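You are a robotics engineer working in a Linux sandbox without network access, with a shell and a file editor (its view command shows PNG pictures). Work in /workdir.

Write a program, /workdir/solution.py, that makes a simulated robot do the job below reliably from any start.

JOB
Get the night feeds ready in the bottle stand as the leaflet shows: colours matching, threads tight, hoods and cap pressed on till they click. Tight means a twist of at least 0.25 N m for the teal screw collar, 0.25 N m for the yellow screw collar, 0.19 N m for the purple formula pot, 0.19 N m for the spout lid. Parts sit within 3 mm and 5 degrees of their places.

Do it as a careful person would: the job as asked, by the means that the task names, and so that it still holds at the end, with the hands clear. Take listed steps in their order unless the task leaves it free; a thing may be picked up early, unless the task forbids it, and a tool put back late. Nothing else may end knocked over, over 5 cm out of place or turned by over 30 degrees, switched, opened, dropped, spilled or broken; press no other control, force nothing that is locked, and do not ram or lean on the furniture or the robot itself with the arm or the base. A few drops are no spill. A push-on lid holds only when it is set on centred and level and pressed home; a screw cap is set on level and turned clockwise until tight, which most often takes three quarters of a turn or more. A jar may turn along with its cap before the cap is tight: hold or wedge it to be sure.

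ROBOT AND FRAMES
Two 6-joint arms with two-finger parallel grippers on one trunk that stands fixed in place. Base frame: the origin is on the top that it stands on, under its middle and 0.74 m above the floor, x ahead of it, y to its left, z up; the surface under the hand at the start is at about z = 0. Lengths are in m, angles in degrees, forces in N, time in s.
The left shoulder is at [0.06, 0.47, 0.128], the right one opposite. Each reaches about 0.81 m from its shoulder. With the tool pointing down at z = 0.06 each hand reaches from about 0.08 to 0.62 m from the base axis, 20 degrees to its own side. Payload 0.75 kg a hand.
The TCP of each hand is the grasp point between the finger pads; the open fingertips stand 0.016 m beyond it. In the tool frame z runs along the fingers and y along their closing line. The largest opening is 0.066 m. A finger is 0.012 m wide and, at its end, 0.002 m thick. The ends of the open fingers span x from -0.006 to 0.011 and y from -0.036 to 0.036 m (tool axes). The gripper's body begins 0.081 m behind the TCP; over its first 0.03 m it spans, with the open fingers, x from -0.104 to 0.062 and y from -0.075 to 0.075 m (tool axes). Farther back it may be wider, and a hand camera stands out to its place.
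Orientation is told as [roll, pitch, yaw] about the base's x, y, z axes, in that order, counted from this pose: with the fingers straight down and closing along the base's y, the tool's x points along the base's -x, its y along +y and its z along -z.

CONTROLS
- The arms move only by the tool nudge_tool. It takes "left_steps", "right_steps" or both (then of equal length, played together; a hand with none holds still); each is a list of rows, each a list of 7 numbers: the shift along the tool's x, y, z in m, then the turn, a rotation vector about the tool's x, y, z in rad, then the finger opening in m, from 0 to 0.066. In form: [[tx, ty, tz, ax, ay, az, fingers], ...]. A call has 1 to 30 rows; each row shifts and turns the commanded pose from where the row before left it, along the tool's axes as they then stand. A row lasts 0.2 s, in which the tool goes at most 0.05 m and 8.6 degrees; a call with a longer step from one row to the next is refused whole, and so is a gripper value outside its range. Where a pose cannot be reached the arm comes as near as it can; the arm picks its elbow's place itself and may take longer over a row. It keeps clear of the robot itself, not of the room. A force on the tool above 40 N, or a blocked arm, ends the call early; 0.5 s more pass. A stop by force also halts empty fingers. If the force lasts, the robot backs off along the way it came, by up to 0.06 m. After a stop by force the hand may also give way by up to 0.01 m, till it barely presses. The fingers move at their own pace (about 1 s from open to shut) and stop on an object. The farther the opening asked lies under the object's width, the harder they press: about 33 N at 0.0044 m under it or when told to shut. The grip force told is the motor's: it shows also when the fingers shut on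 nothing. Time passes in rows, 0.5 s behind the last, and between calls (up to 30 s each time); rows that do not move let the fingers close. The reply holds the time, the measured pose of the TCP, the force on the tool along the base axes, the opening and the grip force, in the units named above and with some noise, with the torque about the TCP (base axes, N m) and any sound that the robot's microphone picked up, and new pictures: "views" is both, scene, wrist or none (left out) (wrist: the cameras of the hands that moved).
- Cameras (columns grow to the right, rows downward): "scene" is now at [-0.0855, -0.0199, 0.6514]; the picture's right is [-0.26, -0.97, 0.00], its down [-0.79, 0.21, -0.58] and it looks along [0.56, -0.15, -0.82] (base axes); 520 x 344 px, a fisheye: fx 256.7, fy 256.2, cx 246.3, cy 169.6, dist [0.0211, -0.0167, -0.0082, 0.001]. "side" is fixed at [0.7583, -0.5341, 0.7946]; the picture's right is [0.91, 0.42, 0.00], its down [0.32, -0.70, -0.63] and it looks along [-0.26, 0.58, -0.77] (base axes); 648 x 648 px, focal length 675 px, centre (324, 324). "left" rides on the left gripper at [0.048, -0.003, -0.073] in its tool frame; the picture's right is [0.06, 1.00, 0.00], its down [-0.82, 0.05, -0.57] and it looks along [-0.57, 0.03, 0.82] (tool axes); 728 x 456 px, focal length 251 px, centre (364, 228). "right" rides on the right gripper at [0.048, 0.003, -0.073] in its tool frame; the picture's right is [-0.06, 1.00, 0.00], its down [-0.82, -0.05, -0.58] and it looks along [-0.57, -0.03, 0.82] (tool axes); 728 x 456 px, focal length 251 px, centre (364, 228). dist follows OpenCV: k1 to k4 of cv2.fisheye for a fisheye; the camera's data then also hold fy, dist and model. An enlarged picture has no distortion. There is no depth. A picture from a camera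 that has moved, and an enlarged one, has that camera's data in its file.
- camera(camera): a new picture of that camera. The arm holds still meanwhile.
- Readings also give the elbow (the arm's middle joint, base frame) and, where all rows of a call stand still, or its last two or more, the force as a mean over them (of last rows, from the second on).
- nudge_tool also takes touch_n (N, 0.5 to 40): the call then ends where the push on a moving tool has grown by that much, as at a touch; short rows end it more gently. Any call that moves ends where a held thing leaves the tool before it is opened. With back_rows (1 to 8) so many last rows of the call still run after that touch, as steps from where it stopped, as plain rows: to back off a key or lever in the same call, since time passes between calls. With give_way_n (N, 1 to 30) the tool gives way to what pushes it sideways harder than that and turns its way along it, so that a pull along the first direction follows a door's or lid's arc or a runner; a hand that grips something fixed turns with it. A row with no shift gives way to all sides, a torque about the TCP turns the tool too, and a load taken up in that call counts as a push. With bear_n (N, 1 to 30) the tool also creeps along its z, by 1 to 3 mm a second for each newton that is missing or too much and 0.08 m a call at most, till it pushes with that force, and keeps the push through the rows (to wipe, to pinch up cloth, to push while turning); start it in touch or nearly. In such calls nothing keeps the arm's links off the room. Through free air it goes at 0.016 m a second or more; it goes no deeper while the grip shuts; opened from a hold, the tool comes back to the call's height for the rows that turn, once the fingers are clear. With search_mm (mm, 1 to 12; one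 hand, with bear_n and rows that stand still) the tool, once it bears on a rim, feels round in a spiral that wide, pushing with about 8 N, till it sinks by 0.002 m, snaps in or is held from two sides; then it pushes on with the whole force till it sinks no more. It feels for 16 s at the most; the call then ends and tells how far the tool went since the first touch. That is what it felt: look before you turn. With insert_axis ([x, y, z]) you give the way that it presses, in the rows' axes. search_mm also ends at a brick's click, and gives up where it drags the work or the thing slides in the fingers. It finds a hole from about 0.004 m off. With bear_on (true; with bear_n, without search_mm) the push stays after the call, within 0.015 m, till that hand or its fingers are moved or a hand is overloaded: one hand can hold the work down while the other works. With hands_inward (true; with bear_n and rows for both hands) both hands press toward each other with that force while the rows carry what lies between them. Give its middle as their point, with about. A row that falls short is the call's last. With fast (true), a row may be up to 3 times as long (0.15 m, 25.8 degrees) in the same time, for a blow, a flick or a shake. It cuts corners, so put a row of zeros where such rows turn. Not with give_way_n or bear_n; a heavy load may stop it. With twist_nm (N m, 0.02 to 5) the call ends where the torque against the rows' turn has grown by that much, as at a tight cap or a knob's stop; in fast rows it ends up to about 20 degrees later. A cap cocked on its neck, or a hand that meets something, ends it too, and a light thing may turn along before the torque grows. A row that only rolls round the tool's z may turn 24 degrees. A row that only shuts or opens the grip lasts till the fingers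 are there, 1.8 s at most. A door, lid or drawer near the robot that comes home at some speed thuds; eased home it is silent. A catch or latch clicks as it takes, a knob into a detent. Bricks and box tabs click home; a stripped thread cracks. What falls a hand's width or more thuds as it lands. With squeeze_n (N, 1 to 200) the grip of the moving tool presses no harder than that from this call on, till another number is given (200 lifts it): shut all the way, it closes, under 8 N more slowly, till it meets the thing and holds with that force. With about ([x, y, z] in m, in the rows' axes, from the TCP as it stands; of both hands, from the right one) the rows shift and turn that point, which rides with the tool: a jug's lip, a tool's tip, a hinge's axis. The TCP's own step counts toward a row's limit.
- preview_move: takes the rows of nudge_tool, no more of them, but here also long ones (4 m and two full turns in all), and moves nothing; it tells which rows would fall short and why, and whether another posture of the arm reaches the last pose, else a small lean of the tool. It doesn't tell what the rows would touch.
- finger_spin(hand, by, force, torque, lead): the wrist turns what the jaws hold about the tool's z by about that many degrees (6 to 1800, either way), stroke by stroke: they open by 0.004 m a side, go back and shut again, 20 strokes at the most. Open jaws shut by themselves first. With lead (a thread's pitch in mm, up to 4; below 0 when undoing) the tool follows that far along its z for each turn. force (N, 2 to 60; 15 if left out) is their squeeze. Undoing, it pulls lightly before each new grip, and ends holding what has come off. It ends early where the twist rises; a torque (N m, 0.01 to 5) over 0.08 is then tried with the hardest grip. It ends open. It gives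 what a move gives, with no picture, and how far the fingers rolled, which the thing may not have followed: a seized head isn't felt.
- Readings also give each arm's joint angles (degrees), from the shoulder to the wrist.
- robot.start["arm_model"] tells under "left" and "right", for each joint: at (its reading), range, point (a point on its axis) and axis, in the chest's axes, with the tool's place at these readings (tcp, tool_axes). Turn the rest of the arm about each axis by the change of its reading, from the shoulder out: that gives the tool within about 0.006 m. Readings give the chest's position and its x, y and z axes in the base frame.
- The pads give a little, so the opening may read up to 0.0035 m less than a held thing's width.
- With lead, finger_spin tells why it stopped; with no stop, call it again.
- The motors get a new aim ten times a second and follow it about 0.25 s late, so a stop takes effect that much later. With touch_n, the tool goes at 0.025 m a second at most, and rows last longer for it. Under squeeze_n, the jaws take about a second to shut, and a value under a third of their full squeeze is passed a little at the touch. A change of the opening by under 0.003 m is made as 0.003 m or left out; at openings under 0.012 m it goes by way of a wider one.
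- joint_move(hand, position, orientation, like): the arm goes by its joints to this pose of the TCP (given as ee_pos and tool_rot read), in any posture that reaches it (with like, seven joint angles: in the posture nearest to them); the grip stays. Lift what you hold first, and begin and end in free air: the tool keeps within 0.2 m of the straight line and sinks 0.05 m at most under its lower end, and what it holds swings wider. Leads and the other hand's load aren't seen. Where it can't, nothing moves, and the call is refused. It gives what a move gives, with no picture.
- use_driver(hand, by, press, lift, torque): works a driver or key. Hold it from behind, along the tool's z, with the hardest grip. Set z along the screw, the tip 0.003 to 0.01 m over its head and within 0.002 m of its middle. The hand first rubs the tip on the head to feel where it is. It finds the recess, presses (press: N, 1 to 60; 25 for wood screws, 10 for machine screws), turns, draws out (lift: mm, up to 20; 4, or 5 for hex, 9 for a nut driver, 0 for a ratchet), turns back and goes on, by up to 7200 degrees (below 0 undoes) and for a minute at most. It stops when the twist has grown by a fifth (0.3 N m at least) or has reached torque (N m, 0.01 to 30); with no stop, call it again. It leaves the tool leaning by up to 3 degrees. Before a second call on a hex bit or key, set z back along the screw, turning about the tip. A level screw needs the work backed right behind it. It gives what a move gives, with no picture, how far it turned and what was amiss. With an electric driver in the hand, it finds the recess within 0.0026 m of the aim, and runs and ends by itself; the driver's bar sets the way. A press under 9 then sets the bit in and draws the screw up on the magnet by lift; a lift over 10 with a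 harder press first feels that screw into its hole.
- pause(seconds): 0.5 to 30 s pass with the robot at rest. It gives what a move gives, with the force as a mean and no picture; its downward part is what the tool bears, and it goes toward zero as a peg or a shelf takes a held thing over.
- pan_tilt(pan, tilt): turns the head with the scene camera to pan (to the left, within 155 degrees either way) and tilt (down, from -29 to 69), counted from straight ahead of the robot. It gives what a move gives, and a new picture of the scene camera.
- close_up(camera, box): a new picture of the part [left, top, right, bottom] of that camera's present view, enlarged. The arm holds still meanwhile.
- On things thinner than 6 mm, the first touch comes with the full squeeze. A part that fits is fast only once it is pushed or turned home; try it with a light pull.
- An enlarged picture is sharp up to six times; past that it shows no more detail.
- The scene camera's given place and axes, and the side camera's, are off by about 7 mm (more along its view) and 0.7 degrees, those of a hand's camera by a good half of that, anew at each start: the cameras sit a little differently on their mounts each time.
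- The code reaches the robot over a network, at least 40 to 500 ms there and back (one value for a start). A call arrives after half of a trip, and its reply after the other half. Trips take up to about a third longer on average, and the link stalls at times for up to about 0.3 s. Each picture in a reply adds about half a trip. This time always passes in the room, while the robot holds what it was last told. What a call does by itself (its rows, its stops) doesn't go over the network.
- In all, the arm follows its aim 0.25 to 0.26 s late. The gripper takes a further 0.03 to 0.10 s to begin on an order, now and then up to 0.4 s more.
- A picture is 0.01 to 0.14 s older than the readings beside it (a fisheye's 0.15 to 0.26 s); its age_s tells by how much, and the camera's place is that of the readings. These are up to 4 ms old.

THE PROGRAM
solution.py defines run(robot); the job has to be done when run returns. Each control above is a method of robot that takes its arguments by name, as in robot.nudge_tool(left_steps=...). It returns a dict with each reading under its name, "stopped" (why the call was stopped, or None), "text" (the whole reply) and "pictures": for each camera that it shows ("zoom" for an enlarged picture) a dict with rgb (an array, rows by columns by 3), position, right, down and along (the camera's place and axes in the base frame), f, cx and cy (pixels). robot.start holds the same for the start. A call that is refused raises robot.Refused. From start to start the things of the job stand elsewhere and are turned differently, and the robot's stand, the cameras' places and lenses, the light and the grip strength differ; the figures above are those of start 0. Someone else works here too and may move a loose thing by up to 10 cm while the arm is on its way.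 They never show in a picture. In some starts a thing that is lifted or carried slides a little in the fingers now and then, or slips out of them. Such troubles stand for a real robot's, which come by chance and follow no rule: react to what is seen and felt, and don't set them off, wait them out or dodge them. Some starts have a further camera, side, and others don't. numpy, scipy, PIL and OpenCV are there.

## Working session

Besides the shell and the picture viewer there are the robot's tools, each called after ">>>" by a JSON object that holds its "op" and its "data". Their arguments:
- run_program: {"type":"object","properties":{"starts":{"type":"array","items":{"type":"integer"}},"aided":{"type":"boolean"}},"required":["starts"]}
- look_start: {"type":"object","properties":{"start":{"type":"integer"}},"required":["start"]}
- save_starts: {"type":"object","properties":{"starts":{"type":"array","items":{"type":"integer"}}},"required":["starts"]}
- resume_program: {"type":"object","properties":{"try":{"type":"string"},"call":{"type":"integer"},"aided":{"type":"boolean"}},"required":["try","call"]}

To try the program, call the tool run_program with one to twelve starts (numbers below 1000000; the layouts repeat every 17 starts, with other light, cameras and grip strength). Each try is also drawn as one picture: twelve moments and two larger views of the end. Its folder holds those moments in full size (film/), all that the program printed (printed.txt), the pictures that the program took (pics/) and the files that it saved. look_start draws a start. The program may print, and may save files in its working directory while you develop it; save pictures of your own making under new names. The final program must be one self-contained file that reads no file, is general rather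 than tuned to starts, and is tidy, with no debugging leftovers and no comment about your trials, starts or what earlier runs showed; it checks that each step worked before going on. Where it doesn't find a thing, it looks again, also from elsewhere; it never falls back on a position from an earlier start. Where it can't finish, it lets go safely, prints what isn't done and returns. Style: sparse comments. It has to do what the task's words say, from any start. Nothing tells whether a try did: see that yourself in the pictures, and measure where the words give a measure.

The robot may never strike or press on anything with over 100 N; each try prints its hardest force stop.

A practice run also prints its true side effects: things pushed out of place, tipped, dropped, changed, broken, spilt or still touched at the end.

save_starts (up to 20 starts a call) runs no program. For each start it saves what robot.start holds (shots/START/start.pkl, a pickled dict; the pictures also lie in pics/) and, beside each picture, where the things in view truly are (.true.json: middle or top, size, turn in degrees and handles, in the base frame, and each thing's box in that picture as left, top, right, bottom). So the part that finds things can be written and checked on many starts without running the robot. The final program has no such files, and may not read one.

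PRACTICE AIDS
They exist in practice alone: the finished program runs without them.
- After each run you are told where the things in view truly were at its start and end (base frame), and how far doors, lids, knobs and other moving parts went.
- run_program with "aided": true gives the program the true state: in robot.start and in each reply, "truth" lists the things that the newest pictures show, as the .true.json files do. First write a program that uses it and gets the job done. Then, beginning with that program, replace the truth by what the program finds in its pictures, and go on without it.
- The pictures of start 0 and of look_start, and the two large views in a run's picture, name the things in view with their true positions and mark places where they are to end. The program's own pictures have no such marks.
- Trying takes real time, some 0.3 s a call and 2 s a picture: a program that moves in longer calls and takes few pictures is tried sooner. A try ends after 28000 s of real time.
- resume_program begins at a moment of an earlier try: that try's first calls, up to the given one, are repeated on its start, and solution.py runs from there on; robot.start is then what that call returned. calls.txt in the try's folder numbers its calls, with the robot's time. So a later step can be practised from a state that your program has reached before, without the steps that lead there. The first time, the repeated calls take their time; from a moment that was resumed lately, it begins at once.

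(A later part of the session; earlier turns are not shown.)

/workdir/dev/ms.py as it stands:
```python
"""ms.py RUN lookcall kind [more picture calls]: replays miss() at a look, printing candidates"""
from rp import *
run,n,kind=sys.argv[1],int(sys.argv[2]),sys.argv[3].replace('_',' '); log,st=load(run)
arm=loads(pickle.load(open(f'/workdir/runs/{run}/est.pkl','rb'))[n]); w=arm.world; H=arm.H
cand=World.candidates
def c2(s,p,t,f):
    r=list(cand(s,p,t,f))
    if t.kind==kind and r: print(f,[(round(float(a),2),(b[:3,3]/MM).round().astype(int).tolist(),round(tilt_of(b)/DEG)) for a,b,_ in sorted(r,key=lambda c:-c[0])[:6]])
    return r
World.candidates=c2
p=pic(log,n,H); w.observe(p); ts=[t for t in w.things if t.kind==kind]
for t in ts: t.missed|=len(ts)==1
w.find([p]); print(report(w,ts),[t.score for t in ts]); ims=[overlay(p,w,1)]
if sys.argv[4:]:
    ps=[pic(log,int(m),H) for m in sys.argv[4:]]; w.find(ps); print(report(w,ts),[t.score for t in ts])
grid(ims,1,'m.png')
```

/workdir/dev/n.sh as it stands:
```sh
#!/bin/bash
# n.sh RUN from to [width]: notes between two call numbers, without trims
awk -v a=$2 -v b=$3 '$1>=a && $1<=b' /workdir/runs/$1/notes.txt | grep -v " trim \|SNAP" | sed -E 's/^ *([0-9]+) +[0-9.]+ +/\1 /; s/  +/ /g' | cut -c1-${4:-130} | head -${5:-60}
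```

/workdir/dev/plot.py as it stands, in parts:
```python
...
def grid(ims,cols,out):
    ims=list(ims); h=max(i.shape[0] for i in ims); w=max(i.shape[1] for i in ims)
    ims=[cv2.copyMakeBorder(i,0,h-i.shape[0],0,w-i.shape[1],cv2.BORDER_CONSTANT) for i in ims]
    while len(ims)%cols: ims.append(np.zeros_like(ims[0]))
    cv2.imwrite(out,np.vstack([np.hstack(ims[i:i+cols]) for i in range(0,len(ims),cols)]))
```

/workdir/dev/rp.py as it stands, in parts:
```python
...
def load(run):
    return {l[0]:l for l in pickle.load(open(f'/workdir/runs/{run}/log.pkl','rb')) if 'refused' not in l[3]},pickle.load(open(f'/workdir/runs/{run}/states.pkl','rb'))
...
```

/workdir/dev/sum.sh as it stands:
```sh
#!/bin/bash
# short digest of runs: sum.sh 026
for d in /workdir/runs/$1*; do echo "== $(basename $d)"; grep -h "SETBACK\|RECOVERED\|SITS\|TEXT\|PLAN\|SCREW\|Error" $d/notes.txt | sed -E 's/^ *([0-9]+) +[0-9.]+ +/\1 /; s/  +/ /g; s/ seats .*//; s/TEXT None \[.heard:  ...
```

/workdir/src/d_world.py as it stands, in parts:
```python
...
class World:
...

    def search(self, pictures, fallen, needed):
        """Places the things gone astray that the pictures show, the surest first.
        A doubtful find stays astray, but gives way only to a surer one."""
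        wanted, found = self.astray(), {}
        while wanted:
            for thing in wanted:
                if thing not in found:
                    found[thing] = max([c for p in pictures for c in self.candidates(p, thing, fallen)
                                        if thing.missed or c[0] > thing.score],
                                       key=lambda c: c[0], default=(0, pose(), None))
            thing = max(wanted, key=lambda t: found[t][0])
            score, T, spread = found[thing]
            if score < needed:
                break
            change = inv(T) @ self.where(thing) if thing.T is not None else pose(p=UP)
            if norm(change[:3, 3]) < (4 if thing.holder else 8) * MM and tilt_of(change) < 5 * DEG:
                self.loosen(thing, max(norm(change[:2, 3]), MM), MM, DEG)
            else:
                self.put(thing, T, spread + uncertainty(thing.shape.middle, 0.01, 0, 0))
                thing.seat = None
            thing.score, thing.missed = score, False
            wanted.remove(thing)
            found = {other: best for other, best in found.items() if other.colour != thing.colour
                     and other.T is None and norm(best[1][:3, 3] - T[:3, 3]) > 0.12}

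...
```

>>> {"op": "run_program", "data": {"starts": [70,71,72,74,75,76,78,79,80,81,82,83]}}

```text
start 70: the simulator could not run this start; take another

start 71: the program ran to its end; ended at 2111 s after 1206 calls; force stops 0; side effects: none; picture: runs/036_start71/film.png
truly, at the start (base frame, m): bottle stand middle [0.509, 0.051, 0.018], turned 92.0 degrees; teal feeding bottle middle [0.45, -0.31, 0.054], turned 90.0 degrees; vent tube middle [0.606, -0.23, 0.045], turned 0.0 degrees; silicone teat middle [0.528, -0.23, 0.024], turned 0.0 degrees; yellow feeding bottle middle [0.45, -0.23, 0.054], turned 130.0 degrees; vent tube middle [0.568, -0.164, 0.017], turned -169.0 degrees; silicone teat middle [0.435, -0.139, 0.024], turned 5.0 degrees; pink formula pot middle [0.567, -0.31, 0.025], turned 90.0 degrees; teal screw collar middle [0.606, 0.25, 0.014], turned 0.0 degrees; teal bottle hood middle [0.45, 0.25, 0.031], turned 0.0 degrees; yellow screw collar middle [0.606, 0.33, 0.014], turned 0.0 degrees; yellow bottle hood middle [0.45, 0.33, 0.031], turned 0.0 degrees; purple formula pot middle [0.458, 0.41, 0.029], turned 90.0 degrees; spout lid middle [0.567, 0.41, 0.023], turned 90.0 degrees; spout cap middle [0.528, 0.29, 0.012], turned 0.0 degrees; night feed leaflet middle [0.18, 0.047, 0.133], turned 84.0 degrees
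truly, at the end (base frame, m): bottle stand middle [0.512, 0.05, 0.018], turned 93.0 degrees; teal feeding bottle middle [0.516, -0.034, 0.062], turned 113.0 degrees; vent tube middle [0.516, -0.035, 0.084], turned 22.0 degrees; silicone teat middle [0.303, 0.101, 0.011], turned 57.0 degrees; yellow feeding bottle middle [0.507, 0.136, 0.062], turned -131.0 degrees; vent tube middle [0.335, 0.036, 0.041], turned -51.0 degrees; silicone teat middle [0.517, -0.034, 0.134], turned 12.0 degrees; pink formula pot middle [0.512, 0.05, 0.033], turned 110.0 degrees; teal screw collar middle [0.516, -0.034, 0.109], turned -74.0 degrees; teal bottle hood middle [0.516, -0.034, 0.138], turned -73.0 degrees; yellow screw collar middle [0.606, 0.33, 0.014], turned 0.0 degrees; yellow bottle hood middle [0.453, 0.326, 0.031], turned -2.0 degrees; purple formula pot middle [0.512, 0.05, 0.071], turned 75.0 degrees; spout lid middle [0.512, 0.05, 0.107], turned 31.0 degrees; spout cap middle [0.512, 0.05, 0.124], turned -29.0 degrees; green toddler t-shirt middle [0.501, -0.52, 0.022], its own corners (two of the hem, then the upper outer ends) [[0.455, -0.464, 0.016], [0.487, -0.467, 0.001], [0.472, -0.523, 0.001], [0.604, -0.466, 0.001]], the middle of its top edge [0.516, -0.554, 0.004], 23% lying open
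The left arm stopped in row 8 (left hand): the held thing left the tool; looking again.
The blue vent does not sit on the yellow bottle; looking again.
The blue vent does not sit on the yellow bottle; looking again.
The blue vent does not sit on the yellow bottle; looking again.
The blue vent does not sit on the yellow bottle; looking again.
The blue vent does not sit on the yellow bottle; looking again.
The left arm stopped in row 9 (left hand): the held thing left the tool; looking again.
Not done: vent for the yellow bottle, teat for the yellow bottle, collar for the yellow bottle, hood for the yellow bottle.

start 72: the program ran to its end; ended at 2036 s after 1216 calls; force stops 0; side effects: none; picture: runs/036_start72/film.png
truly, at the start (base frame, m): bottle stand middle [0.533, 0.042, 0.018], turned 87.0 degrees; teal feeding bottle middle [0.448, -0.352, 0.054], turned 102.0 degrees; vent tube middle [0.606, -0.237, 0.017], turned -6.0 degrees; silicone teat middle [0.508, -0.258, 0.024], turned 12.0 degrees; yellow feeding bottle middle [0.413, -0.203, 0.054], turned 170.0 degrees; vent tube middle [0.569, -0.164, 0.045], turned 12.0 degrees; silicone teat middle [0.508, -0.19, 0.024], turned 2.0 degrees; pink formula pot middle [0.562, -0.329, 0.025], turned 102.0 degrees; teal screw collar middle [0.606, 0.25, 0.014], turned 0.0 degrees; teal bottle hood middle [0.45, 0.25, 0.031], turned 0.0 degrees; yellow screw collar middle [0.606, 0.33, 0.014], turned 0.0 degrees; yellow bottle hood middle [0.45, 0.33, 0.031], turned 0.0 degrees; purple formula pot middle [0.458, 0.41, 0.029], turned 90.0 degrees; spout lid middle [0.567, 0.41, 0.023], turned 90.0 degrees; spout cap middle [0.528, 0.29, 0.012], turned 0.0 degrees; night feed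 leaflet middle [0.188, 0.053, 0.133], turned 87.0 degrees
truly, at the end (base frame, m): bottle stand middle [0.533, 0.042, 0.018], turned 87.0 degrees; teal feeding bottle middle [0.528, -0.043, 0.062], turned 134.0 degrees; vent tube middle [0.539, 0.126, 0.084], turned 122.0 degrees; silicone teat middle [0.538, 0.127, 0.134], turned 35.0 degrees; yellow feeding bottle middle [0.539, 0.127, 0.062], turned 145.0 degrees; vent tube middle [0.529, -0.043, 0.084], turned 21.0 degrees; silicone teat middle [0.529, -0.043, 0.134], turned 26.0 degrees; pink formula pot middle [0.533, 0.041, 0.033], turned 180.0 degrees; teal screw collar middle [0.528, -0.043, 0.109], turned -55.0 degrees; teal bottle hood middle [0.528, -0.043, 0.138], turned -66.0 degrees; yellow screw collar middle [0.539, 0.127, 0.109], turned -27.0 degrees; yellow bottle hood middle [0.539, 0.127, 0.138], turned -49.0 degrees; purple formula pot middle [0.533, 0.041, 0.071], turned 73.0 degrees; spout lid middle [0.533, 0.041, 0.107], turned 69.0 degrees; spout cap middle [0.533, 0.041, 0.124], turned -15.0 degrees; green toddler t-shirt middle [0.501, -0.52, 0.022], its own corners (two of the hem, then the upper outer ends) [[0.455, -0.464, 0.016], [0.487, -0.467, 0.001], [0.472, -0.523, 0.001], [0.604, -0.466, 0.001]], the middle of its top edge [0.516, -0.554, 0.004], 23% lying open
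The night feeds are ready.

start 74: the program ran to its end; ended at 2149 s after 1249 calls; force stops 0; side effects: none; picture: runs/036_start74/film.png
truly, at the start (base frame, m): bottle stand middle [0.515, 0.041, 0.018], turned 96.0 degrees; teal feeding bottle middle [0.442, -0.34, 0.054], turned 90.0 degrees; vent tube middle [0.598, -0.261, 0.045], turned 0.0 degrees; silicone teat middle [0.52, -0.261, 0.024], turned 0.0 degrees; yellow feeding bottle middle [0.43, -0.171, 0.054], turned -17.0 degrees; vent tube middle [0.374, -0.298, 0.018], turned -119.0 degrees; silicone teat middle [0.548, -0.174, 0.024], turned -73.0 degrees; pink formula pot middle [0.559, -0.341, 0.025], turned 90.0 degrees; teal screw collar middle [0.606, 0.25, 0.014], turned 0.0 degrees; teal bottle hood middle [0.45, 0.25, 0.031], turned 0.0 degrees; yellow screw collar middle [0.606, 0.33, 0.014], turned 0.0 degrees; yellow bottle hood middle [0.45, 0.33, 0.031], turned 0.0 degrees; purple formula pot middle [0.458, 0.41, 0.029], turned 90.0 degrees; spout lid middle [0.567, 0.41, 0.023], turned 90.0 degrees; spout cap middle [0.528, 0.29, 0.012], turned 0.0 degrees; night feed leaflet middle [0.171, -0.027, 0.133], turned 91.0 degrees
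truly, at the end (base frame, m): bottle stand middle [0.515, 0.041, 0.018], turned 96.0 degrees; teal feeding bottle middle [0.524, -0.043, 0.062], turned 105.0 degrees; vent tube middle [0.524, -0.043, 0.084], turned 6.0 degrees; silicone teat middle [0.525, -0.043, 0.134], turned 12.0 degrees; yellow feeding bottle middle [0.505, 0.126, 0.062], turned 21.0 degrees; vent tube middle [0.506, 0.126, 0.084], turned -162.0 degrees; silicone teat middle [0.506, 0.126, 0.134], turned 48.0 degrees; pink formula pot middle [0.514, 0.041, 0.033], turned -175.0 degrees; teal screw collar middle [0.524, -0.043, 0.109], turned -59.0 degrees; teal bottle hood middle [0.524, -0.043, 0.138], turned -73.0 degrees; yellow screw collar middle [0.505, 0.126, 0.109], turned 12.0 degrees; yellow bottle hood middle [0.505, 0.126, 0.138], turned -53.0 degrees; purple formula pot middle [0.514, 0.041, 0.071], turned 64.0 degrees; spout lid middle [0.514, 0.041, 0.107], turned 94.0 degrees; spout cap middle [0.514, 0.041, 0.124], turned -32.0 degrees; green toddler t-shirt middle [0.501, -0.52, 0.022], its own corners (two of the hem, then the upper outer ends) [[0.455, -0.464, 0.016], [0.487, -0.467, 0.001], [0.472, -0.523, 0.001], [0.604, -0.466, 0.001]], the middle of its top edge [0.516, -0.554, 0.004], 23% lying open
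The left arm stopped in row 11 (left hand): the held thing left the tool; looking again.
The purple top pot is not where it was; looking again.
The night feeds are ready.

start 75: the simulator could not run this start; take another

start 76: the program ran to its end; ended at 2133 s after 1242 calls; force stops 0; side effects: none; picture: runs/036_start76/film.png
truly, at the start (base frame, m): bottle stand middle [0.516, 0.048, 0.018], turned 89.0 degrees; teal feeding bottle middle [0.45, -0.31, 0.054], turned 90.0 degrees; vent tube middle [0.566, -0.237, 0.017], turned 176.0 degrees; silicone teat middle [0.505, -0.212, 0.024], turned -73.0 degrees; yellow feeding bottle middle [0.369, -0.198, 0.05], turned -16.0 degrees; vent tube middle [0.617, -0.086, 0.015], turned 11.0 degrees; silicone teat middle [0.487, -0.143, 0.024], turned 171.0 degrees; pink formula pot middle [0.567, -0.31, 0.025], turned 90.0 degrees; teal screw collar middle [0.606, 0.25, 0.014], turned 0.0 degrees; teal bottle hood middle [0.45, 0.25, 0.031], turned 0.0 degrees; yellow screw collar middle [0.606, 0.33, 0.014], turned 0.0 degrees; yellow bottle hood middle [0.45, 0.33, 0.031], turned 0.0 degrees; purple formula pot middle [0.458, 0.41, 0.029], turned 90.0 degrees; spout lid middle [0.567, 0.41, 0.023], turned 90.0 degrees; spout cap middle [0.528, 0.29, 0.012], turned 0.0 degrees; night feed leaflet middle [0.186, -0.012, 0.133], turned 83.0 degrees
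truly, at the end (base frame, m): bottle stand middle [0.515, 0.048, 0.018], turned 89.0 degrees; teal feeding bottle middle [0.513, -0.037, 0.062], turned 109.0 degrees; vent tube middle [0.513, -0.038, 0.084], turned -169.0 degrees; silicone teat middle [0.516, 0.134, 0.134], turned -18.0 degrees; yellow feeding bottle middle [0.517, 0.134, 0.062], turned -53.0 degrees; vent tube middle [0.517, 0.134, 0.084], turned 130.0 degrees; silicone teat middle [0.513, -0.038, 0.134], turned 174.0 degrees; pink formula pot middle [0.514, 0.048, 0.033], turned 175.0 degrees; teal screw collar middle [0.513, -0.037, 0.109], turned -63.0 degrees; teal bottle hood middle [0.513, -0.037, 0.138], turned -70.0 degrees; yellow screw collar middle [0.517, 0.134, 0.109], turned -30.0 degrees; yellow bottle hood middle [0.517, 0.134, 0.138], turned -60.0 degrees; purple formula pot middle [0.514, 0.048, 0.071], turned 83.0 degrees; spout lid middle [0.514, 0.048, 0.107], turned 74.0 degrees; spout cap middle [0.514, 0.048, 0.124], turned -59.0 degrees; green toddler t-shirt middle [0.501, -0.52, 0.022], its own corners (two of the hem, then the upper outer ends) [[0.455, -0.464, 0.016], [0.487, -0.467, 0.001], [0.472, -0.523, 0.001], [0.604, -0.466, 0.001]], the middle of its top edge [0.516, -0.554, 0.004], 23% lying open
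The night feeds are ready.

start 78: the program ran to its end; ended at 2665 s after 1242 calls; force stops 0; side effects: none; picture: runs/036_start78/film.png
truly, at the start (base frame, m): bottle stand middle [0.508, 0.05, 0.018], turned 90.0 degrees; teal feeding bottle middle [0.457, -0.345, 0.054], turned 91.0 degrees; vent tube middle [0.463, -0.16, 0.015], turned 171.0 degrees; silicone teat middle [0.534, -0.263, 0.024], turned 1.0 degrees; yellow feeding bottle middle [0.369, -0.212, 0.05], turned -11.0 degrees; vent tube middle [0.595, -0.147, 0.015], turned 144.0 degrees; silicone teat middle [0.532, -0.183, 0.024], turned 1.0 degrees; pink formula pot middle [0.574, -0.342, 0.025], turned 91.0 degrees; teal screw collar middle [0.602, 0.252, 0.014], turned 2.0 degrees; teal bottle hood middle [0.446, 0.247, 0.031], turned 2.0 degrees; yellow screw collar middle [0.599, 0.331, 0.014], turned 2.0 degrees; yellow bottle hood middle [0.444, 0.327, 0.031], turned 2.0 degrees; purple formula pot middle [0.449, 0.407, 0.029], turned 92.0 degrees; spout lid middle [0.558, 0.41, 0.023], turned 92.0 degrees; spout cap middle [0.523, 0.289, 0.012], turned 2.0 degrees; night feed leaflet middle [0.179, 0.028, 0.133], turned 89.0 degrees
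truly, at the end (base frame, m): bottle stand middle [0.508, 0.05, 0.018], turned 90.0 degrees; teal feeding bottle middle [0.507, -0.035, 0.062], turned 108.0 degrees; vent tube middle [0.508, -0.034, 0.084], turned -179.0 degrees; silicone teat middle [0.507, -0.035, 0.134], turned 15.0 degrees; yellow feeding bottle middle [0.508, 0.135, 0.062], turned -39.0 degrees; vent tube middle [0.509, 0.135, 0.084], turned 19.0 degrees; silicone teat middle [0.508, 0.136, 0.134], turned 34.0 degrees; pink formula pot middle [0.507, 0.051, 0.033], turned -156.0 degrees; teal screw collar middle [0.507, -0.035, 0.109], turned -58.0 degrees; teal bottle hood middle [0.507, -0.035, 0.138], turned -70.0 degrees; yellow screw collar middle [0.508, 0.135, 0.109], turned -30.0 degrees; yellow bottle hood middle [0.508, 0.135, 0.138], turned -54.0 degrees; purple formula pot middle [0.507, 0.051, 0.071], turned 93.0 degrees; spout lid middle [0.507, 0.051, 0.107], turned 114.0 degrees; spout cap middle [0.507, 0.051, 0.124], turned -49.0 degrees; green toddler t-shirt middle [0.501, -0.52, 0.022], its own corners (two of the hem, then the upper outer ends) [[0.455, -0.464, 0.016], [0.487, -0.467, 0.001], [0.472, -0.523, 0.001], [0.604, -0.466, 0.001]], the middle of its top edge [0.516, -0.554, 0.004], 23% lying open
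The night feeds are ready.

start 79: the program ran to its end; ended at 3180 s after 1672 calls; force stops 0; side effects: none; picture: runs/036_start79/film.png
truly, at the start (base frame, m): bottle stand middle [0.508, 0.05, 0.018], turned 90.0 degrees; teal feeding bottle middle [0.45, -0.31, 0.054], turned 90.0 degrees; vent tube middle [0.599, -0.246, 0.017], turned 96.0 degrees; silicone teat middle [0.528, -0.23, 0.024], turned 0.0 degrees; yellow feeding bottle middle [0.446, -0.17, 0.054], turned -82.0 degrees; vent tube middle [0.616, -0.084, 0.018], turned -149.0 degrees; silicone teat middle [0.528, -0.15, 0.024], turned 0.0 degrees; pink formula pot middle [0.567, -0.31, 0.025], turned 90.0 degrees; teal screw collar middle [0.606, 0.25, 0.014], turned 0.0 degrees; teal bottle hood middle [0.45, 0.25, 0.031], turned 0.0 degrees; yellow screw collar middle [0.606, 0.33, 0.014], turned 0.0 degrees; yellow bottle hood middle [0.45, 0.33, 0.031], turned 0.0 degrees; purple formula pot middle [0.458, 0.41, 0.029], turned 90.0 degrees; spout lid middle [0.567, 0.41, 0.023], turned 90.0 degrees; spout cap middle [0.528, 0.29, 0.012], turned 0.0 degrees; night feed leaflet middle [0.169, 0.072, 0.133], turned 88.0 degrees
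truly, at the end (base frame, m): 
The yellow bottle is not where it was; looking again.
The fingers did not close on the yellow bottle; looking again.
The fingers did not close on the yellow bottle; looking again.
The fingers did not close on the yellow bottle; looking again.
The yellow bottle does not go down; looking again.
While starting afresh, the yellow bottle has turned in the fingers.
While starting afresh, there is no place for the yellow bottle.
While starting afresh, there is no place for the yellow bottle.
While starting afresh, there is no place for the yellow bottle.
While starting afresh, there is no place for the yellow bottle.
While starting afresh, there is no place for the yellow bottle.
The yellow bottle is not where it was; looking again.
The blue vent does not sit on the yellow bottle; looking again.
The blue vent does not sit on the yellow bottle; looking again.
The blue vent cannot be gripped where it lies; looking again.
The blue vent cannot be gripped where it lies; looking again.
The blue vent cannot be gripped where it lies; looking again.
The fingers did not close on the blue vent; looking again.
The fingers did not close on the yellow bottle; looking again.
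The fingers did not close on the yellow bottle; looking again.
The fingers did not close on the yellow bottle; looking again.
The fingers did not close on the yellow bottle; looking again.
The fingers did not close on the yellow bottle; looking again.
The fingers did not close on the yellow bottle; looking again.
The right arm stopped in row 6 (right hand): the held thing left the tool; looking again.
Not done: vent for the yellow bottle, teat for the yellow bottle, collar for the yellow bottle, ring for the yellow bottle, hood for the yellow bottle.

start 80: the program ran to its end; ended at 2035 s after 1188 calls; force stops 0; side effects: none; picture: runs/036_start80/film.png
truly, at the start (base frame, m): bottle stand middle [0.508, 0.05, 0.018], turned 90.0 degrees; teal feeding bottle middle [0.427, -0.321, 0.054], turned 93.0 degrees; vent tube middle [0.523, -0.152, 0.018], turned -103.0 degrees; silicone teat middle [0.501, -0.238, 0.024], turned 3.0 degrees; yellow feeding bottle middle [0.409, -0.07, 0.05], turned -146.0 degrees; vent tube middle [0.597, -0.238, 0.017], turned -25.0 degrees; silicone teat middle [0.617, -0.055, 0.02], turned -50.0 degrees; pink formula pot middle [0.544, -0.316, 0.025], turned 93.0 degrees; teal screw collar middle [0.584, 0.256, 0.014], turned 1.0 degrees; teal bottle hood middle [0.428, 0.254, 0.031], turned 1.0 degrees; yellow screw collar middle [0.583, 0.336, 0.014], turned 1.0 degrees; yellow bottle hood middle [0.427, 0.334, 0.031], turned 1.0 degrees; purple formula pot middle [0.434, 0.414, 0.029], turned 91.0 degrees; spout lid middle [0.543, 0.415, 0.023], turned 91.0 degrees; spout cap middle [0.505, 0.295, 0.012], turned 1.0 degrees; night feed leaflet middle [0.174, 0.093, 0.133], turned 85.0 degrees
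truly, at the end (base frame, m): bottle stand middle [0.508, 0.05, 0.018], turned 90.0 degrees; teal feeding bottle middle [0.508, -0.034, 0.062], turned 119.0 degrees; vent tube middle [0.508, -0.034, 0.084], turned -177.0 degrees; silicone teat middle [0.508, -0.034, 0.134], turned 20.0 degrees; yellow feeding bottle middle [0.507, 0.135, 0.062], turned -127.0 degrees; vent tube middle [0.508, 0.135, 0.084], turned 170.0 degrees; silicone teat middle [0.508, 0.135, 0.134], turned -23.0 degrees; pink formula pot middle [0.508, 0.05, 0.033], turned -172.0 degrees; teal screw collar middle [0.508, -0.034, 0.109], turned -55.0 degrees; teal bottle hood middle [0.508, -0.034, 0.138], turned -70.0 degrees; yellow screw collar middle [0.507, 0.135, 0.109], turned -28.0 degrees; yellow bottle hood middle [0.507, 0.135, 0.138], turned -53.0 degrees; purple formula pot middle [0.508, 0.05, 0.071], turned 103.0 degrees; spout lid middle [0.508, 0.05, 0.107], turned 88.0 degrees; spout cap middle [0.508, 0.05, 0.124], turned -51.0 degrees; green toddler t-shirt middle [0.501, -0.52, 0.022], its own corners (two of the hem, then the upper outer ends) [[0.455, -0.464, 0.016], [0.487, -0.467, 0.001], [0.472, -0.523, 0.001], [0.604, -0.466, 0.001]], the middle of its top edge [0.516, -0.554, 0.004], 23% lying open
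The right arm stopped in row 1 (right hand): the held thing left the tool; looking again.
The night feeds are ready.

start 81: the program ran to its end; ended at 2470 s after 1241 calls; force stops 0; side effects: none; picture: runs/036_start81/film.png
truly, at the start (base frame, m): bottle stand middle [0.511, 0.052, 0.018], turned 87.0 degrees; teal feeding bottle middle [0.453, -0.341, 0.054], turned 90.0 degrees; vent tube middle [0.462, -0.168, 0.017], turned 64.0 degrees; silicone teat middle [0.531, -0.261, 0.024], turned 0.0 degrees; yellow feeding bottle middle [0.444, -0.265, 0.054], turned -21.0 degrees; vent tube middle [0.609, -0.091, 0.014], turned -159.0 degrees; silicone teat middle [0.531, -0.181, 0.024], turned 0.0 degrees; pink formula pot middle [0.57, -0.341, 0.025], turned 90.0 degrees; teal screw collar middle [0.602, 0.254, 0.014], turned 0.0 degrees; teal bottle hood middle [0.446, 0.253, 0.031], turned 0.0 degrees; yellow screw collar middle [0.602, 0.334, 0.014], turned 0.0 degrees; yellow bottle hood middle [0.446, 0.333, 0.031], turned 0.0 degrees; purple formula pot middle [0.453, 0.413, 0.029], turned 90.0 degrees; spout lid middle [0.562, 0.413, 0.023], turned 90.0 degrees; spout cap middle [0.524, 0.293, 0.012], turned 0.0 degrees; night feed leaflet middle [0.172, -0.04, 0.133], turned 86.0 degrees
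truly, at the end (base frame, m): bottle stand middle [0.511, 0.052, 0.018], turned 87.0 degrees; teal feeding bottle middle [0.506, -0.033, 0.062], turned 124.0 degrees; vent tube middle [0.506, -0.033, 0.084], turned 70.0 degrees; silicone teat middle [0.505, -0.033, 0.134], turned 26.0 degrees; yellow feeding bottle middle [0.517, 0.138, 0.062], turned 87.0 degrees; vent tube middle [0.518, 0.138, 0.084], turned 144.0 degrees; silicone teat middle [0.517, 0.138, 0.134], turned 47.0 degrees; pink formula pot middle [0.511, 0.053, 0.033], turned -168.0 degrees; teal screw collar middle [0.506, -0.033, 0.109], turned -51.0 degrees; teal bottle hood middle [0.506, -0.033, 0.138], turned -73.0 degrees; yellow screw collar middle [0.517, 0.138, 0.109], turned -12.0 degrees; yellow bottle hood middle [0.517, 0.138, 0.138], turned -51.0 degrees; purple formula pot middle [0.511, 0.053, 0.071], turned 93.0 degrees; spout lid middle [0.511, 0.053, 0.107], turned 90.0 degrees; spout cap middle [0.511, 0.053, 0.124], turned -56.0 degrees; green toddler t-shirt middle [0.501, -0.52, 0.022], its own corners (two of the hem, then the upper outer ends) [[0.455, -0.464, 0.016], [0.487, -0.467, 0.001], [0.472, -0.523, 0.001], [0.604, -0.466, 0.001]], the middle of its top edge [0.516, -0.554, 0.004], 23% lying open
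The night feeds are ready.

start 82: the program ran to its end; ended at 2436 s after 1188 calls; force stops 0; side effects: none; picture: runs/036_start82/film.png
truly, at the start (base frame, m): bottle stand middle [0.508, 0.05, 0.018], turned 90.0 degrees; teal feeding bottle middle [0.45, -0.31, 0.054], turned 90.0 degrees; vent tube middle [0.448, -0.129, 0.017], turned -65.0 degrees; silicone teat middle [0.528, -0.23, 0.024], turned 0.0 degrees; yellow feeding bottle middle [0.455, -0.239, 0.054], turned -84.0 degrees; vent tube middle [0.612, -0.215, 0.018], turned 40.0 degrees; silicone teat middle [0.512, -0.136, 0.024], turned 91.0 degrees; pink formula pot middle [0.567, -0.31, 0.025], turned 90.0 degrees; teal screw collar middle [0.585, 0.246, 0.014], turned 0.0 degrees; teal bottle hood middle [0.429, 0.245, 0.031], turned 0.0 degrees; yellow screw collar middle [0.585, 0.326, 0.014], turned 0.0 degrees; yellow bottle hood middle [0.429, 0.325, 0.031], turned 0.0 degrees; purple formula pot middle [0.437, 0.405, 0.029], turned 90.0 degrees; spout lid middle [0.546, 0.406, 0.023], turned 90.0 degrees; spout cap middle [0.507, 0.286, 0.012], turned 0.0 degrees; night feed leaflet middle [0.173, -0.039, 0.133], turned 88.0 degrees
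truly, at the end (base frame, m): bottle stand middle [0.508, 0.05, 0.018], turned 90.0 degrees; teal feeding bottle middle [0.507, -0.035, 0.062], turned 106.0 degrees; vent tube middle [0.507, -0.036, 0.084], turned 121.0 degrees; silicone teat middle [0.509, 0.134, 0.134], turned 69.0 degrees; yellow feeding bottle middle [0.508, 0.134, 0.062], turned -95.0 degrees; vent tube middle [0.509, 0.134, 0.084], turned -166.0 degrees; silicone teat middle [0.507, -0.035, 0.134], turned 89.0 degrees; pink formula pot middle [0.507, 0.05, 0.033], turned 167.0 degrees; teal screw collar middle [0.507, -0.035, 0.109], turned -58.0 degrees; teal bottle hood middle [0.507, -0.035, 0.138], turned -67.0 degrees; yellow screw collar middle [0.508, 0.134, 0.109], turned -25.0 degrees; yellow bottle hood middle [0.508, 0.134, 0.138], turned -49.0 degrees; purple formula pot middle [0.507, 0.05, 0.071], turned 95.0 degrees; spout lid middle [0.507, 0.05, 0.107], turned 95.0 degrees; spout cap middle [0.507, 0.05, 0.124], turned -5.0 degrees; green toddler t-shirt middle [0.501, -0.52, 0.022], its own corners (two of the hem, then the upper outer ends) [[0.455, -0.464, 0.016], [0.487, -0.467, 0.001], [0.472, -0.523, 0.001], [0.604, -0.466, 0.001]], the middle of its top edge [0.516, -0.554, 0.004], 23% lying open
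The night feeds are ready.

start 83: the program ran to its end; ended at 2195 s after 1233 calls; force stops 0; side effects: none; picture: runs/036_start83/film.png
truly, at the start (base frame, m): bottle stand middle [0.529, 0.058, 0.018], turned 90.0 degrees; teal feeding bottle middle [0.432, -0.312, 0.054], turned 82.0 degrees; vent tube middle [0.598, -0.254, 0.045], turned -8.0 degrees; silicone teat middle [0.52, -0.243, 0.024], turned -8.0 degrees; yellow feeding bottle middle [0.443, -0.232, 0.054], turned 122.0 degrees; vent tube middle [0.609, -0.174, 0.045], turned -8.0 degrees; silicone teat middle [0.469, -0.144, 0.024], turned -69.0 degrees; pink formula pot middle [0.548, -0.328, 0.025], turned 82.0 degrees; teal screw collar middle [0.604, 0.264, 0.014], turned 3.0 degrees; teal bottle hood middle [0.448, 0.256, 0.031], turned 3.0 degrees; yellow screw collar middle [0.6, 0.344, 0.014], turned 3.0 degrees; yellow bottle hood middle [0.444, 0.336, 0.031], turned 3.0 degrees; purple formula pot middle [0.448, 0.416, 0.029], turned 93.0 degrees; spout lid middle [0.557, 0.422, 0.023], turned 93.0 degrees; spout cap middle [0.524, 0.3, 0.012], turned 3.0 degrees; night feed leaflet middle [0.182, -0.045, 0.133], turned 96.0 degrees
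truly, at the end (base frame, m): bottle stand middle [0.528, 0.058, 0.018], turned 90.0 degrees; teal feeding bottle middle [0.529, -0.028, 0.062], turned 101.0 degrees; vent tube middle [0.528, 0.143, 0.084], turned 83.0 degrees; silicone teat middle [0.527, 0.143, 0.134], turned 87.0 degrees; yellow feeding bottle middle [0.528, 0.143, 0.062], turned 87.0 degrees; vent tube middle [0.529, -0.028, 0.084], turned 4.0 degrees; silicone teat middle [0.529, -0.028, 0.134], turned -87.0 degrees; pink formula pot middle [0.528, 0.058, 0.033], turned -174.0 degrees; teal screw collar middle [0.529, -0.028, 0.109], turned -53.0 degrees; teal bottle hood middle [0.529, -0.028, 0.138], turned -72.0 degrees; yellow screw collar middle [0.528, 0.143, 0.109], turned -27.0 degrees; yellow bottle hood middle [0.528, 0.143, 0.138], turned -52.0 degrees; purple formula pot middle [0.528, 0.058, 0.071], turned 77.0 degrees; spout lid middle [0.528, 0.058, 0.107], turned 96.0 degrees; spout cap middle [0.528, 0.058, 0.124], turned -12.0 degrees; green toddler t-shirt middle [0.501, -0.52, 0.022], its own corners (two of the hem, then the upper outer ends) [[0.455, -0.464, 0.016], [0.487, -0.467, 0.001], [0.472, -0.523, 0.001], [0.604, -0.466, 0.001]], the middle of its top edge [0.516, -0.554, 0.004], 23% lying open
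The cream teat is not where it was; looking again.
The night feeds are ready.
```

```bash
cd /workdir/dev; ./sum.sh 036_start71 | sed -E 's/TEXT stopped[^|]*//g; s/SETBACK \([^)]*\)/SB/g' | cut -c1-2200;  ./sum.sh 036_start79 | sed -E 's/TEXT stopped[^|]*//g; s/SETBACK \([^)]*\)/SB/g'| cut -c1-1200
```

```text
== 036_start71
38 RECOVERED astray ['teal bottle']|38:bottle r30 w40 24|=[1.1 -0.3 0.2] 0.1|62:bottle r65 w40 18|=[1.1 0.4 0.1] 0.1|91:vent r80 w23 16|91:vent r70 w23 18|91:vent r35 w23 24|91:vent r80 w23 stop 12|91:vent r35 w23 24|=[-0.7 -0.2 31.5] 0.6|116:vent r70 w23 flip 11|=[0.4 0.1 30.8] 0.3|140:teat r25 w31 22|140:teat r30 w31 stop 14|140:teat r30 w31 21|140:teat r30 w31 stop 14|140:teat r25 w31 22|=[0.0 0.7 70.0] 1.1|167:teat r30 w31 stop 14|189:teat l30 w31 19|=[-0.9 -0.5 70.6] 0.2|216:bottle l35 w54 24|229 |229 SB the left arm stopped in row 8 (left hand): the held thing left the tool|244 RECOVERED astray ['blue vent', 'cream teat']|244:vent l90 w42 flip 13|=[17.1 -1.1 37.0] 9.9|272 SB the blue vent does not sit on the yellow bottle|277 RECOVERED astray ['cream teat']|277:vent l90 w42 flip 18|=[16.1 -2.2 35.9] 8.9|305 SB the blue vent does not sit on the yellow bottle|310 RECOVERED astray ['cream teat']|310:vent l80 w23 flip 20|=[15.6 -4.8 33.9] 7.2|334 SB the blue vent does not sit on the yellow bottle|339 RECOVERED astray ['cream teat']|339:vent l90 w42 20|=[11.7 0.9 34.5] 7.4|369 SB the blue vent does not sit on the yellow bottle|375 RECOVERED astray ['cream teat']|375:vent l75 w23 flip 17|=[14.8 2.4 33.5] 7.2|404 SB the blue vent does not sit on the yellow bottle|409 RECOVERED astray ['cream teat']|409:bottle l65 w54 18|=[0.7 0.6 -0.2] 0.3|434:bottle r30 w54 23|464:collar l35 w55 19|=[-0.1 -0.4 93.9] 0.4|SCREW 37.0 [l60, 216), r35, 84)] 96|631:bottle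 r35 w55 24|=[0.7 0.5 -0.4] 0.1|657:hood l45 w56 20|=[0.5 -1.2 11.1] 0.3|696 <snap>|699:base pot r25 w54 stop 11|720:base pot l50 w54 14|=[0.4 0.5 -0.1] 0.3|746:base pot l55 w54 14|771:top pot l25 w54 22|783 |783 SB the left arm stopped in row 9 (left hand): the held thing left the tool|790 RECOVERED astray ['cream teat']|790:top pot l30 w54 21|=[0.7 -1.2 37.9] 0.6|SCREW 31.0 [r60, 104), l35, 328)] 88|959:lid l30 w21 24|=[0.9 0.2 46.6] 0.5|SCREW 36.0 [r60, 96), l35, 320)] 88|1133:base pot l35 w21 25|=[0.2 0.4 0.0] 0.2|1162:cap l25 w28 20|=[0.6 -0.7 28.9] 0.6|1198 <snap>|1206 RECOVERED astray ['cream teat']
== 036_start79
38 RECOVERED astray ['teal bottle', 'yellow bottle']|38:bottle r30 w40 24|=[-0.5 -0.7 0.1] 0.1|61:bottle r60 w40 19|64 SB the yellow bottle is not where it was|98 RECOVERED astray ['yellow bottle']|98:bottle r60 w40 18|108 SB the fingers did not close on the yellow bottle|120 RECOVERED astray []|120:bottle r65 w40 20|128 SB the fingers did not close on the yellow bottle|135 RECOVERED astray []|135:bottle r55 w40 22|143 SB the fingers did not close on the yellow bottle|150 RECOVERED astray []|150:bottle r55 w54 14|219 SB the yellow bottle does not go down|264 |266 RECOVERED astray []|266:bottle r55 w54 24|269 SB the yellow bottle is not where it was|302 RECOVERED astray ['yellow bottle']|302:vent r90 w8 flip stop 2|302:vent r80 w23 14|302:vent r80 w23 15|302:vent r90 w8 flip stop 1|302:vent r80 w23 15|=[0.9 -1.2 32.4] 0.6|332:vent r90 w8 flip stop 1|357:vent r90 w42 18|=[0.8 -1.6 36.7] 2.6|385 SB the blue vent does not sit on the yellow bottle|418 RECOVERED astray ['yellow bottle']|418:vent r120 w42 12|=[0.6 1.0 30.7] 0.3|447 SB the blue vent does not sit on the yellow bottle|481 RECOVERED astray ['yellow bottle']|481:vent l0 w23 -inf|481:bottle l0 w40 -inf|481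 SB the blue vent cann
```

View /workdir/runs/036_start79/film.png

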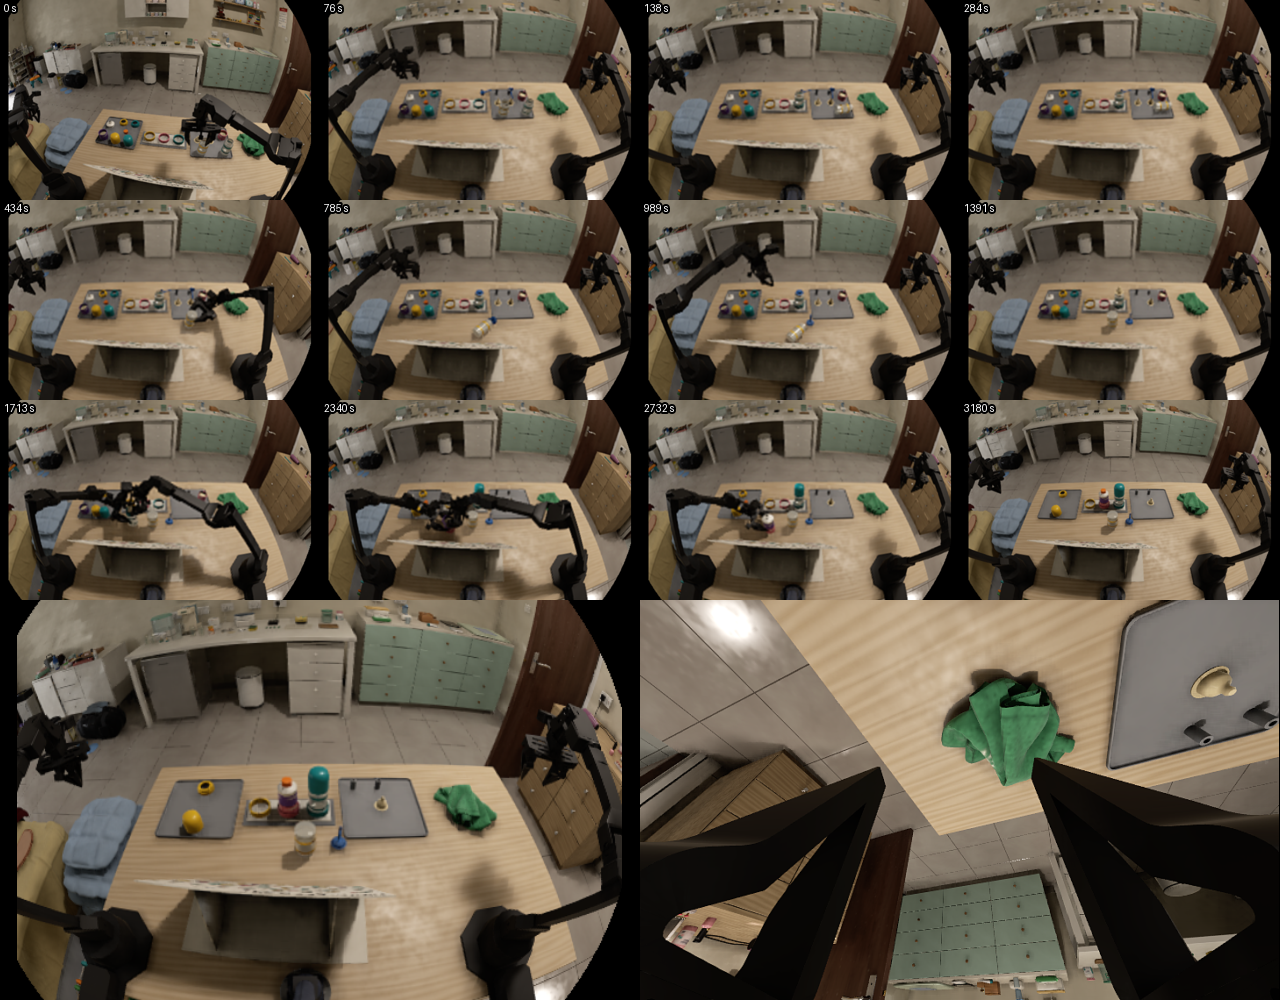

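```bash
cd /workdir/dev && ./n.sh 036_start79 61 175 150 60 | cut -d'|' -f1 | grep -v glide; python ms.py 036_start79 64 bottle; python - <<'P'
import pickle
log=pickle.load(open('/workdir/runs/036_start79/log.pkl','rb'))
print([(l[0],l[1][:3]+(l[2].get('camera','')[:1])) for l in log if 62<=l[0]<=150 and l[1] in('camera','close_up')])
P
```

```text
61 look bottle s0.76/104 t0.0 [521.8 -42.7 62.4] 
61 SITS teal bottle [-0.5 -0.7 0.1] 0.1
61 PLAN yellow bottle right 60 w40 19.0
64 look bottle UNSEEN s0.07/73 t0.2 [458.9 -176.6 54.3] 
64 SETBACK ('yellow', 'start') the yellow bottle is not where it was
98 RECOVERED astray ['yellow bottle'] seats [('teal bottle', 'teal ring')]
98 bottle UNSEEN s0.13/36 t90.6 [466.0 -295.6 32.6] 
98 PLAN yellow bottle right 60 w40 18.0
101 look bottle s0.79/78 t90.1 [466.4 -295.1 31.4] 
103 look bottle s0.77/80 t89.5 [466.4 -294.9 31.0] 
105 look bottle s0.68/100 t88.0 [463.9 -294.6 30.6] 
108 grip 0.029 {'squeeze_n': 25} 0.052 25.0
108 SETBACK ('yellow', 'start') the fingers did not close on the yellow bottle
109 grip 0.06 {} 0.0598 0.1
120 RECOVERED astray [] seats [('teal bottle', 'teal ring')]
120 bottle s0.83/76 t90.9 [486.4 -295.1 34.1] 
120 PLAN yellow bottle right 65 w40 20.0
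123 look bottle s0.74/80 t90.1 [487.6 -294.3 31.4] 
125 look bottle s0.73/84 t89.7 [487.7 -294.2 31.1] 
127 look bottle s0.62/106 t89.3 [487.6 -294.1 30.7] 
128 grip 0.029 {'squeeze_n': 25} 0.0517 23.6
128 SETBACK ('yellow', 'start') the fingers did not close on the yellow bottle
129 grip 0.06 {} 0.0598 0.1
135 RECOVERED astray [] seats [('teal bottle', 'teal ring')]
135 bottle s0.81/108 t89.6 [488.0 -294.0 31.6] 
135 PLAN yellow bottle right 55 w40 22.0
138 look bottle s0.75/82 t89.5 [488.4 -294.0 31.4] 
140 look bottle s0.79/82 t89.2 [488.6 -293.9 31.2] 
142 look bottle s0.74/96 t88.9 [488.7 -293.8 31.0] 
143 grip 0.029 {'squeeze_n': 25} 0.053 25.2
143 SETBACK ('yellow', 'start') the fingers did not close on the yellow bottle
144 grip 0.061 {} 0.0611 0.1
150 RECOVERED astray [] seats [('teal bottle', 'teal ring')]
150 bottle s0.81/108 t89.1 [488.8 -294.0 31.2] 
150 PLAN yellow bottle right 55 w54 14.0
153 look bottle s0.76/148 t89.4 [489.0 -294.2 31.2] 
155 look bottle s0.74/176 t89.9 [489.1 -294.5 31.1] 
157 look bottle s0.66/226 t90.5 [489.3 -294.9 30.9] 
158 grip 0.043 {'squeeze_n': 25} 0.053 23.5
160 look bottle s0.69/202 t93.1 [488.0 -296.8 59.3] 
164 look bottle s0.70/200 t0.6 [520.9 127.5 92.3] 
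166 look bottle s0.70/200 t0.5 [523.2 126.7 84.3] 
167 watch bottle s0.82/41 t0.1 [523.0 125.9 84.3] 
172 look bottle s0.68/194 t0.4 [522.4 128.5 66.2] 
173 stroke 0 off [-1.1 -1.0 0.3] f [11.9 13.6 0.1] 0.04 -0.03 0.053
174 look bottle s0.67/194 t0.8 [521.4 127.3 66.3] 
True [(0.56, [472, -343, 33], 90), (0.55, [464, -249, 32], 89), (0.54, [464, -250, 32], 89), (0.52, [473, -347, 32], 91), (0.36, [467, -293, 31], 87), (0.31, [487, -392, 37], 96)]
bottle s0.83/65 t0.0 [521.5 -43.1 62.4] | bottle s0.74/87 t90.4 [465.4 -292.5 33.6] [1.0, np.float64(0.5583008329287669)]
[(64, 'camr'), (68, 'clos'), (69, 'clos'), (70, 'clos'), (73, 'camr'), (76, 'camr'), (79, 'camr'), (82, 'camr'), (87, 'caml'), (90, 'caml'), (93, 'caml'), (96, 'caml'), (101, 'camr'), (103, 'camr'), (105, 'camr'), (113, 'clos'), (114, 'clos'), (115, 'clos'), (118, 'camr'), (123, 'camr'), (125, 'camr'), (127, 'camr'), (133, 'clos'), (134, 'clos'), (135, 'clos'), (138, 'camr'), (140, 'camr'), (142, 'camr'), (148, 'clos'), (149, 'clos'), (150, 'clos')]
```

View /workdir/dev/m.png

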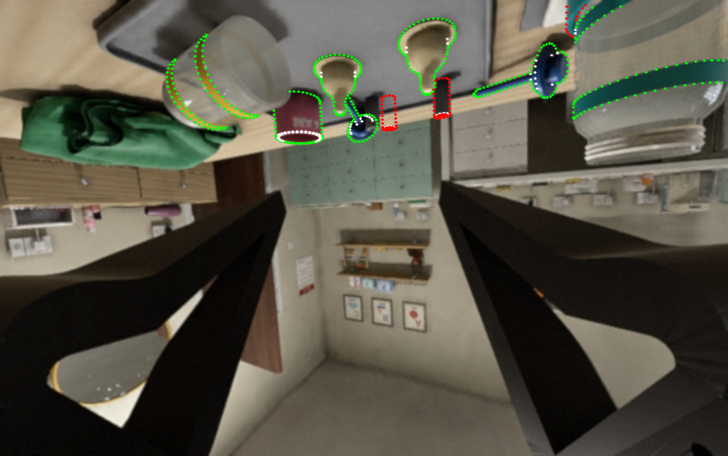

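```bash
cd /workdir/dev && ./n.sh 036_start79 36 62 150 60 | cut -c1-120; cat > raw.py <<'P'
"""raw.py RUN call... : the pictures of these calls"""
import sys,pickle,cv2
from plot import grid
log={l[0]:l for l in pickle.load(open(f'/workdir/runs/{sys.argv[1]}/log.pkl','rb')) if 'refused' not in l[3]}
ims=[]
for n in sys.argv[2:]:
    (d,)=log[int(n)][3]['pictures'].values(); im=cv2.imdecode(d['rgb'],1)[...,::-1]; im=cv2.resize(im,(546,342)) if im.shape[1]==728 else cv2.resize(im,(546,546))[102:444]; im=im.copy(); cv2.putText(im,n,(5,20),0,.7,(255,255,255),2); ims.append(im)
grid(ims,2,'m.png')
P
python raw.py 036_start79 41 45 48 52
```

```text
38 RECOVERED astray ['teal bottle', 'yellow bottle'] seats []
38 ring s0.74/21 t0.1 [522.2 -42.3 22.1] | ring s0.68/58 t0.1 [522.9 42.5 22.0] | ring s0.63/57 t0.1 [523.3 127.4 22.2] 
38 PLAN teal bottle right 30 w40 24.0
41 look bottle s0.79/108 t0.0 [461.8 -316.9 54.1] | ring UNSEEN s0.82/11 t0.1 [521.9 -42.3 22.1] 
42 glide 30.7 left [0.2 0.7 0.1] f [-5.8 -1.6 -0.1]
43 look bottle s0.81/126 t0.0 [461.7 -316.9 54.1] | ring UNSEEN s0.00/1 t0.1 [521.9 -42.3 22.1] 
44 glide 29.8 left [1.2 0.3 0.6] f [-7.2 -2.8 -0.5]
45 look bottle s0.75/152 t0.0 [461.5 -316.9 54.1] | ring UNSEEN s0.00/0 t0.1 [521.9 -42.3 22.1] 
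46 grip 0.029 {'squeeze_n': 25} 0.0413 24.7
47 glide 30.0 left [1.3 0.4 1.6] f [0.1 0.9 -5.9]
48 look bottle s0.74/152 t0.3 [460.2 -317.6 83.1] | ring UNSEEN s0.00/0 t0.1 [521.9 -42.4 22.1] 
51 look bottle s0.71/152 t0.2 [522.0 -42.5 94.3] | ring s0.78/17 t0.1 [521.8 -42.4 22.1] 
52 glide 7.3 left [-0.3 -0.5 1.4] f [13.0 11.7 1.2]
53 look bottle s0.71/151 t0.2 [521.6 -42.5 85.5] | ring s0.81/28 t0.1 [521.8 -42.5 22.1] 
54 watch bottle s0.79/118 t0.3 [521.6 -42.5 85.5] | ring s0.78/87 t0.1 [521.8 -42.5 22.1] 
55 glide 10.1 left [0.3 -0.4 -0.3] f [11.5 10.3 1.1]
56 glide 15.4 left [-1.3 -1.5 -1.8] f [5.3 5.3 9.4]
57 look bottle s0.80/137 t0.7 [522.6 -41.8 62.1] | ring s0.78/56 t0.1 [521.8 -42.5 22.1] 
59 look bottle s0.76/125 t0.0 [521.9 -42.7 62.4] | ring s0.79/47 t0.1 [522.3 -42.0 22.1] 
60 glide 60.0 left [1.6 1.4 3.7] f [8.6 9.1 0.4]
61 look bottle s0.76/104 t0.0 [521.8 -42.7 62.4] | ring s0.82/43 t0.1 [522.3 -42.0 22.1] 
61 SITS teal bottle [-0.5 -0.7 0.1] 0.1
61 PLAN yellow bottle right 60 w40 19.0Traceback (most recent call last):
  File "/workdir/dev/raw.py", line 7, in <module>
    (d,)=log[int(n)][3]['pictures'].values(); im=cv2.imdecode(d['rgb'],1)[...,::-1]; im=cv2.resize(im,(546,342)) if im.shape[1]==728 else cv2.resize(im,(546,546))[102:444]; im=im.copy(); cv2.putText(im,n,(5,20),0,.7,(255,255,255),2); ims.append(im)
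    ^^^^
ValueError: not enough values to unpack (expected 1, got 0)
```

```bash
cd /workdir/dev && python raw.py 036_start79 48 51 54 61
```

```text
(no output)
```

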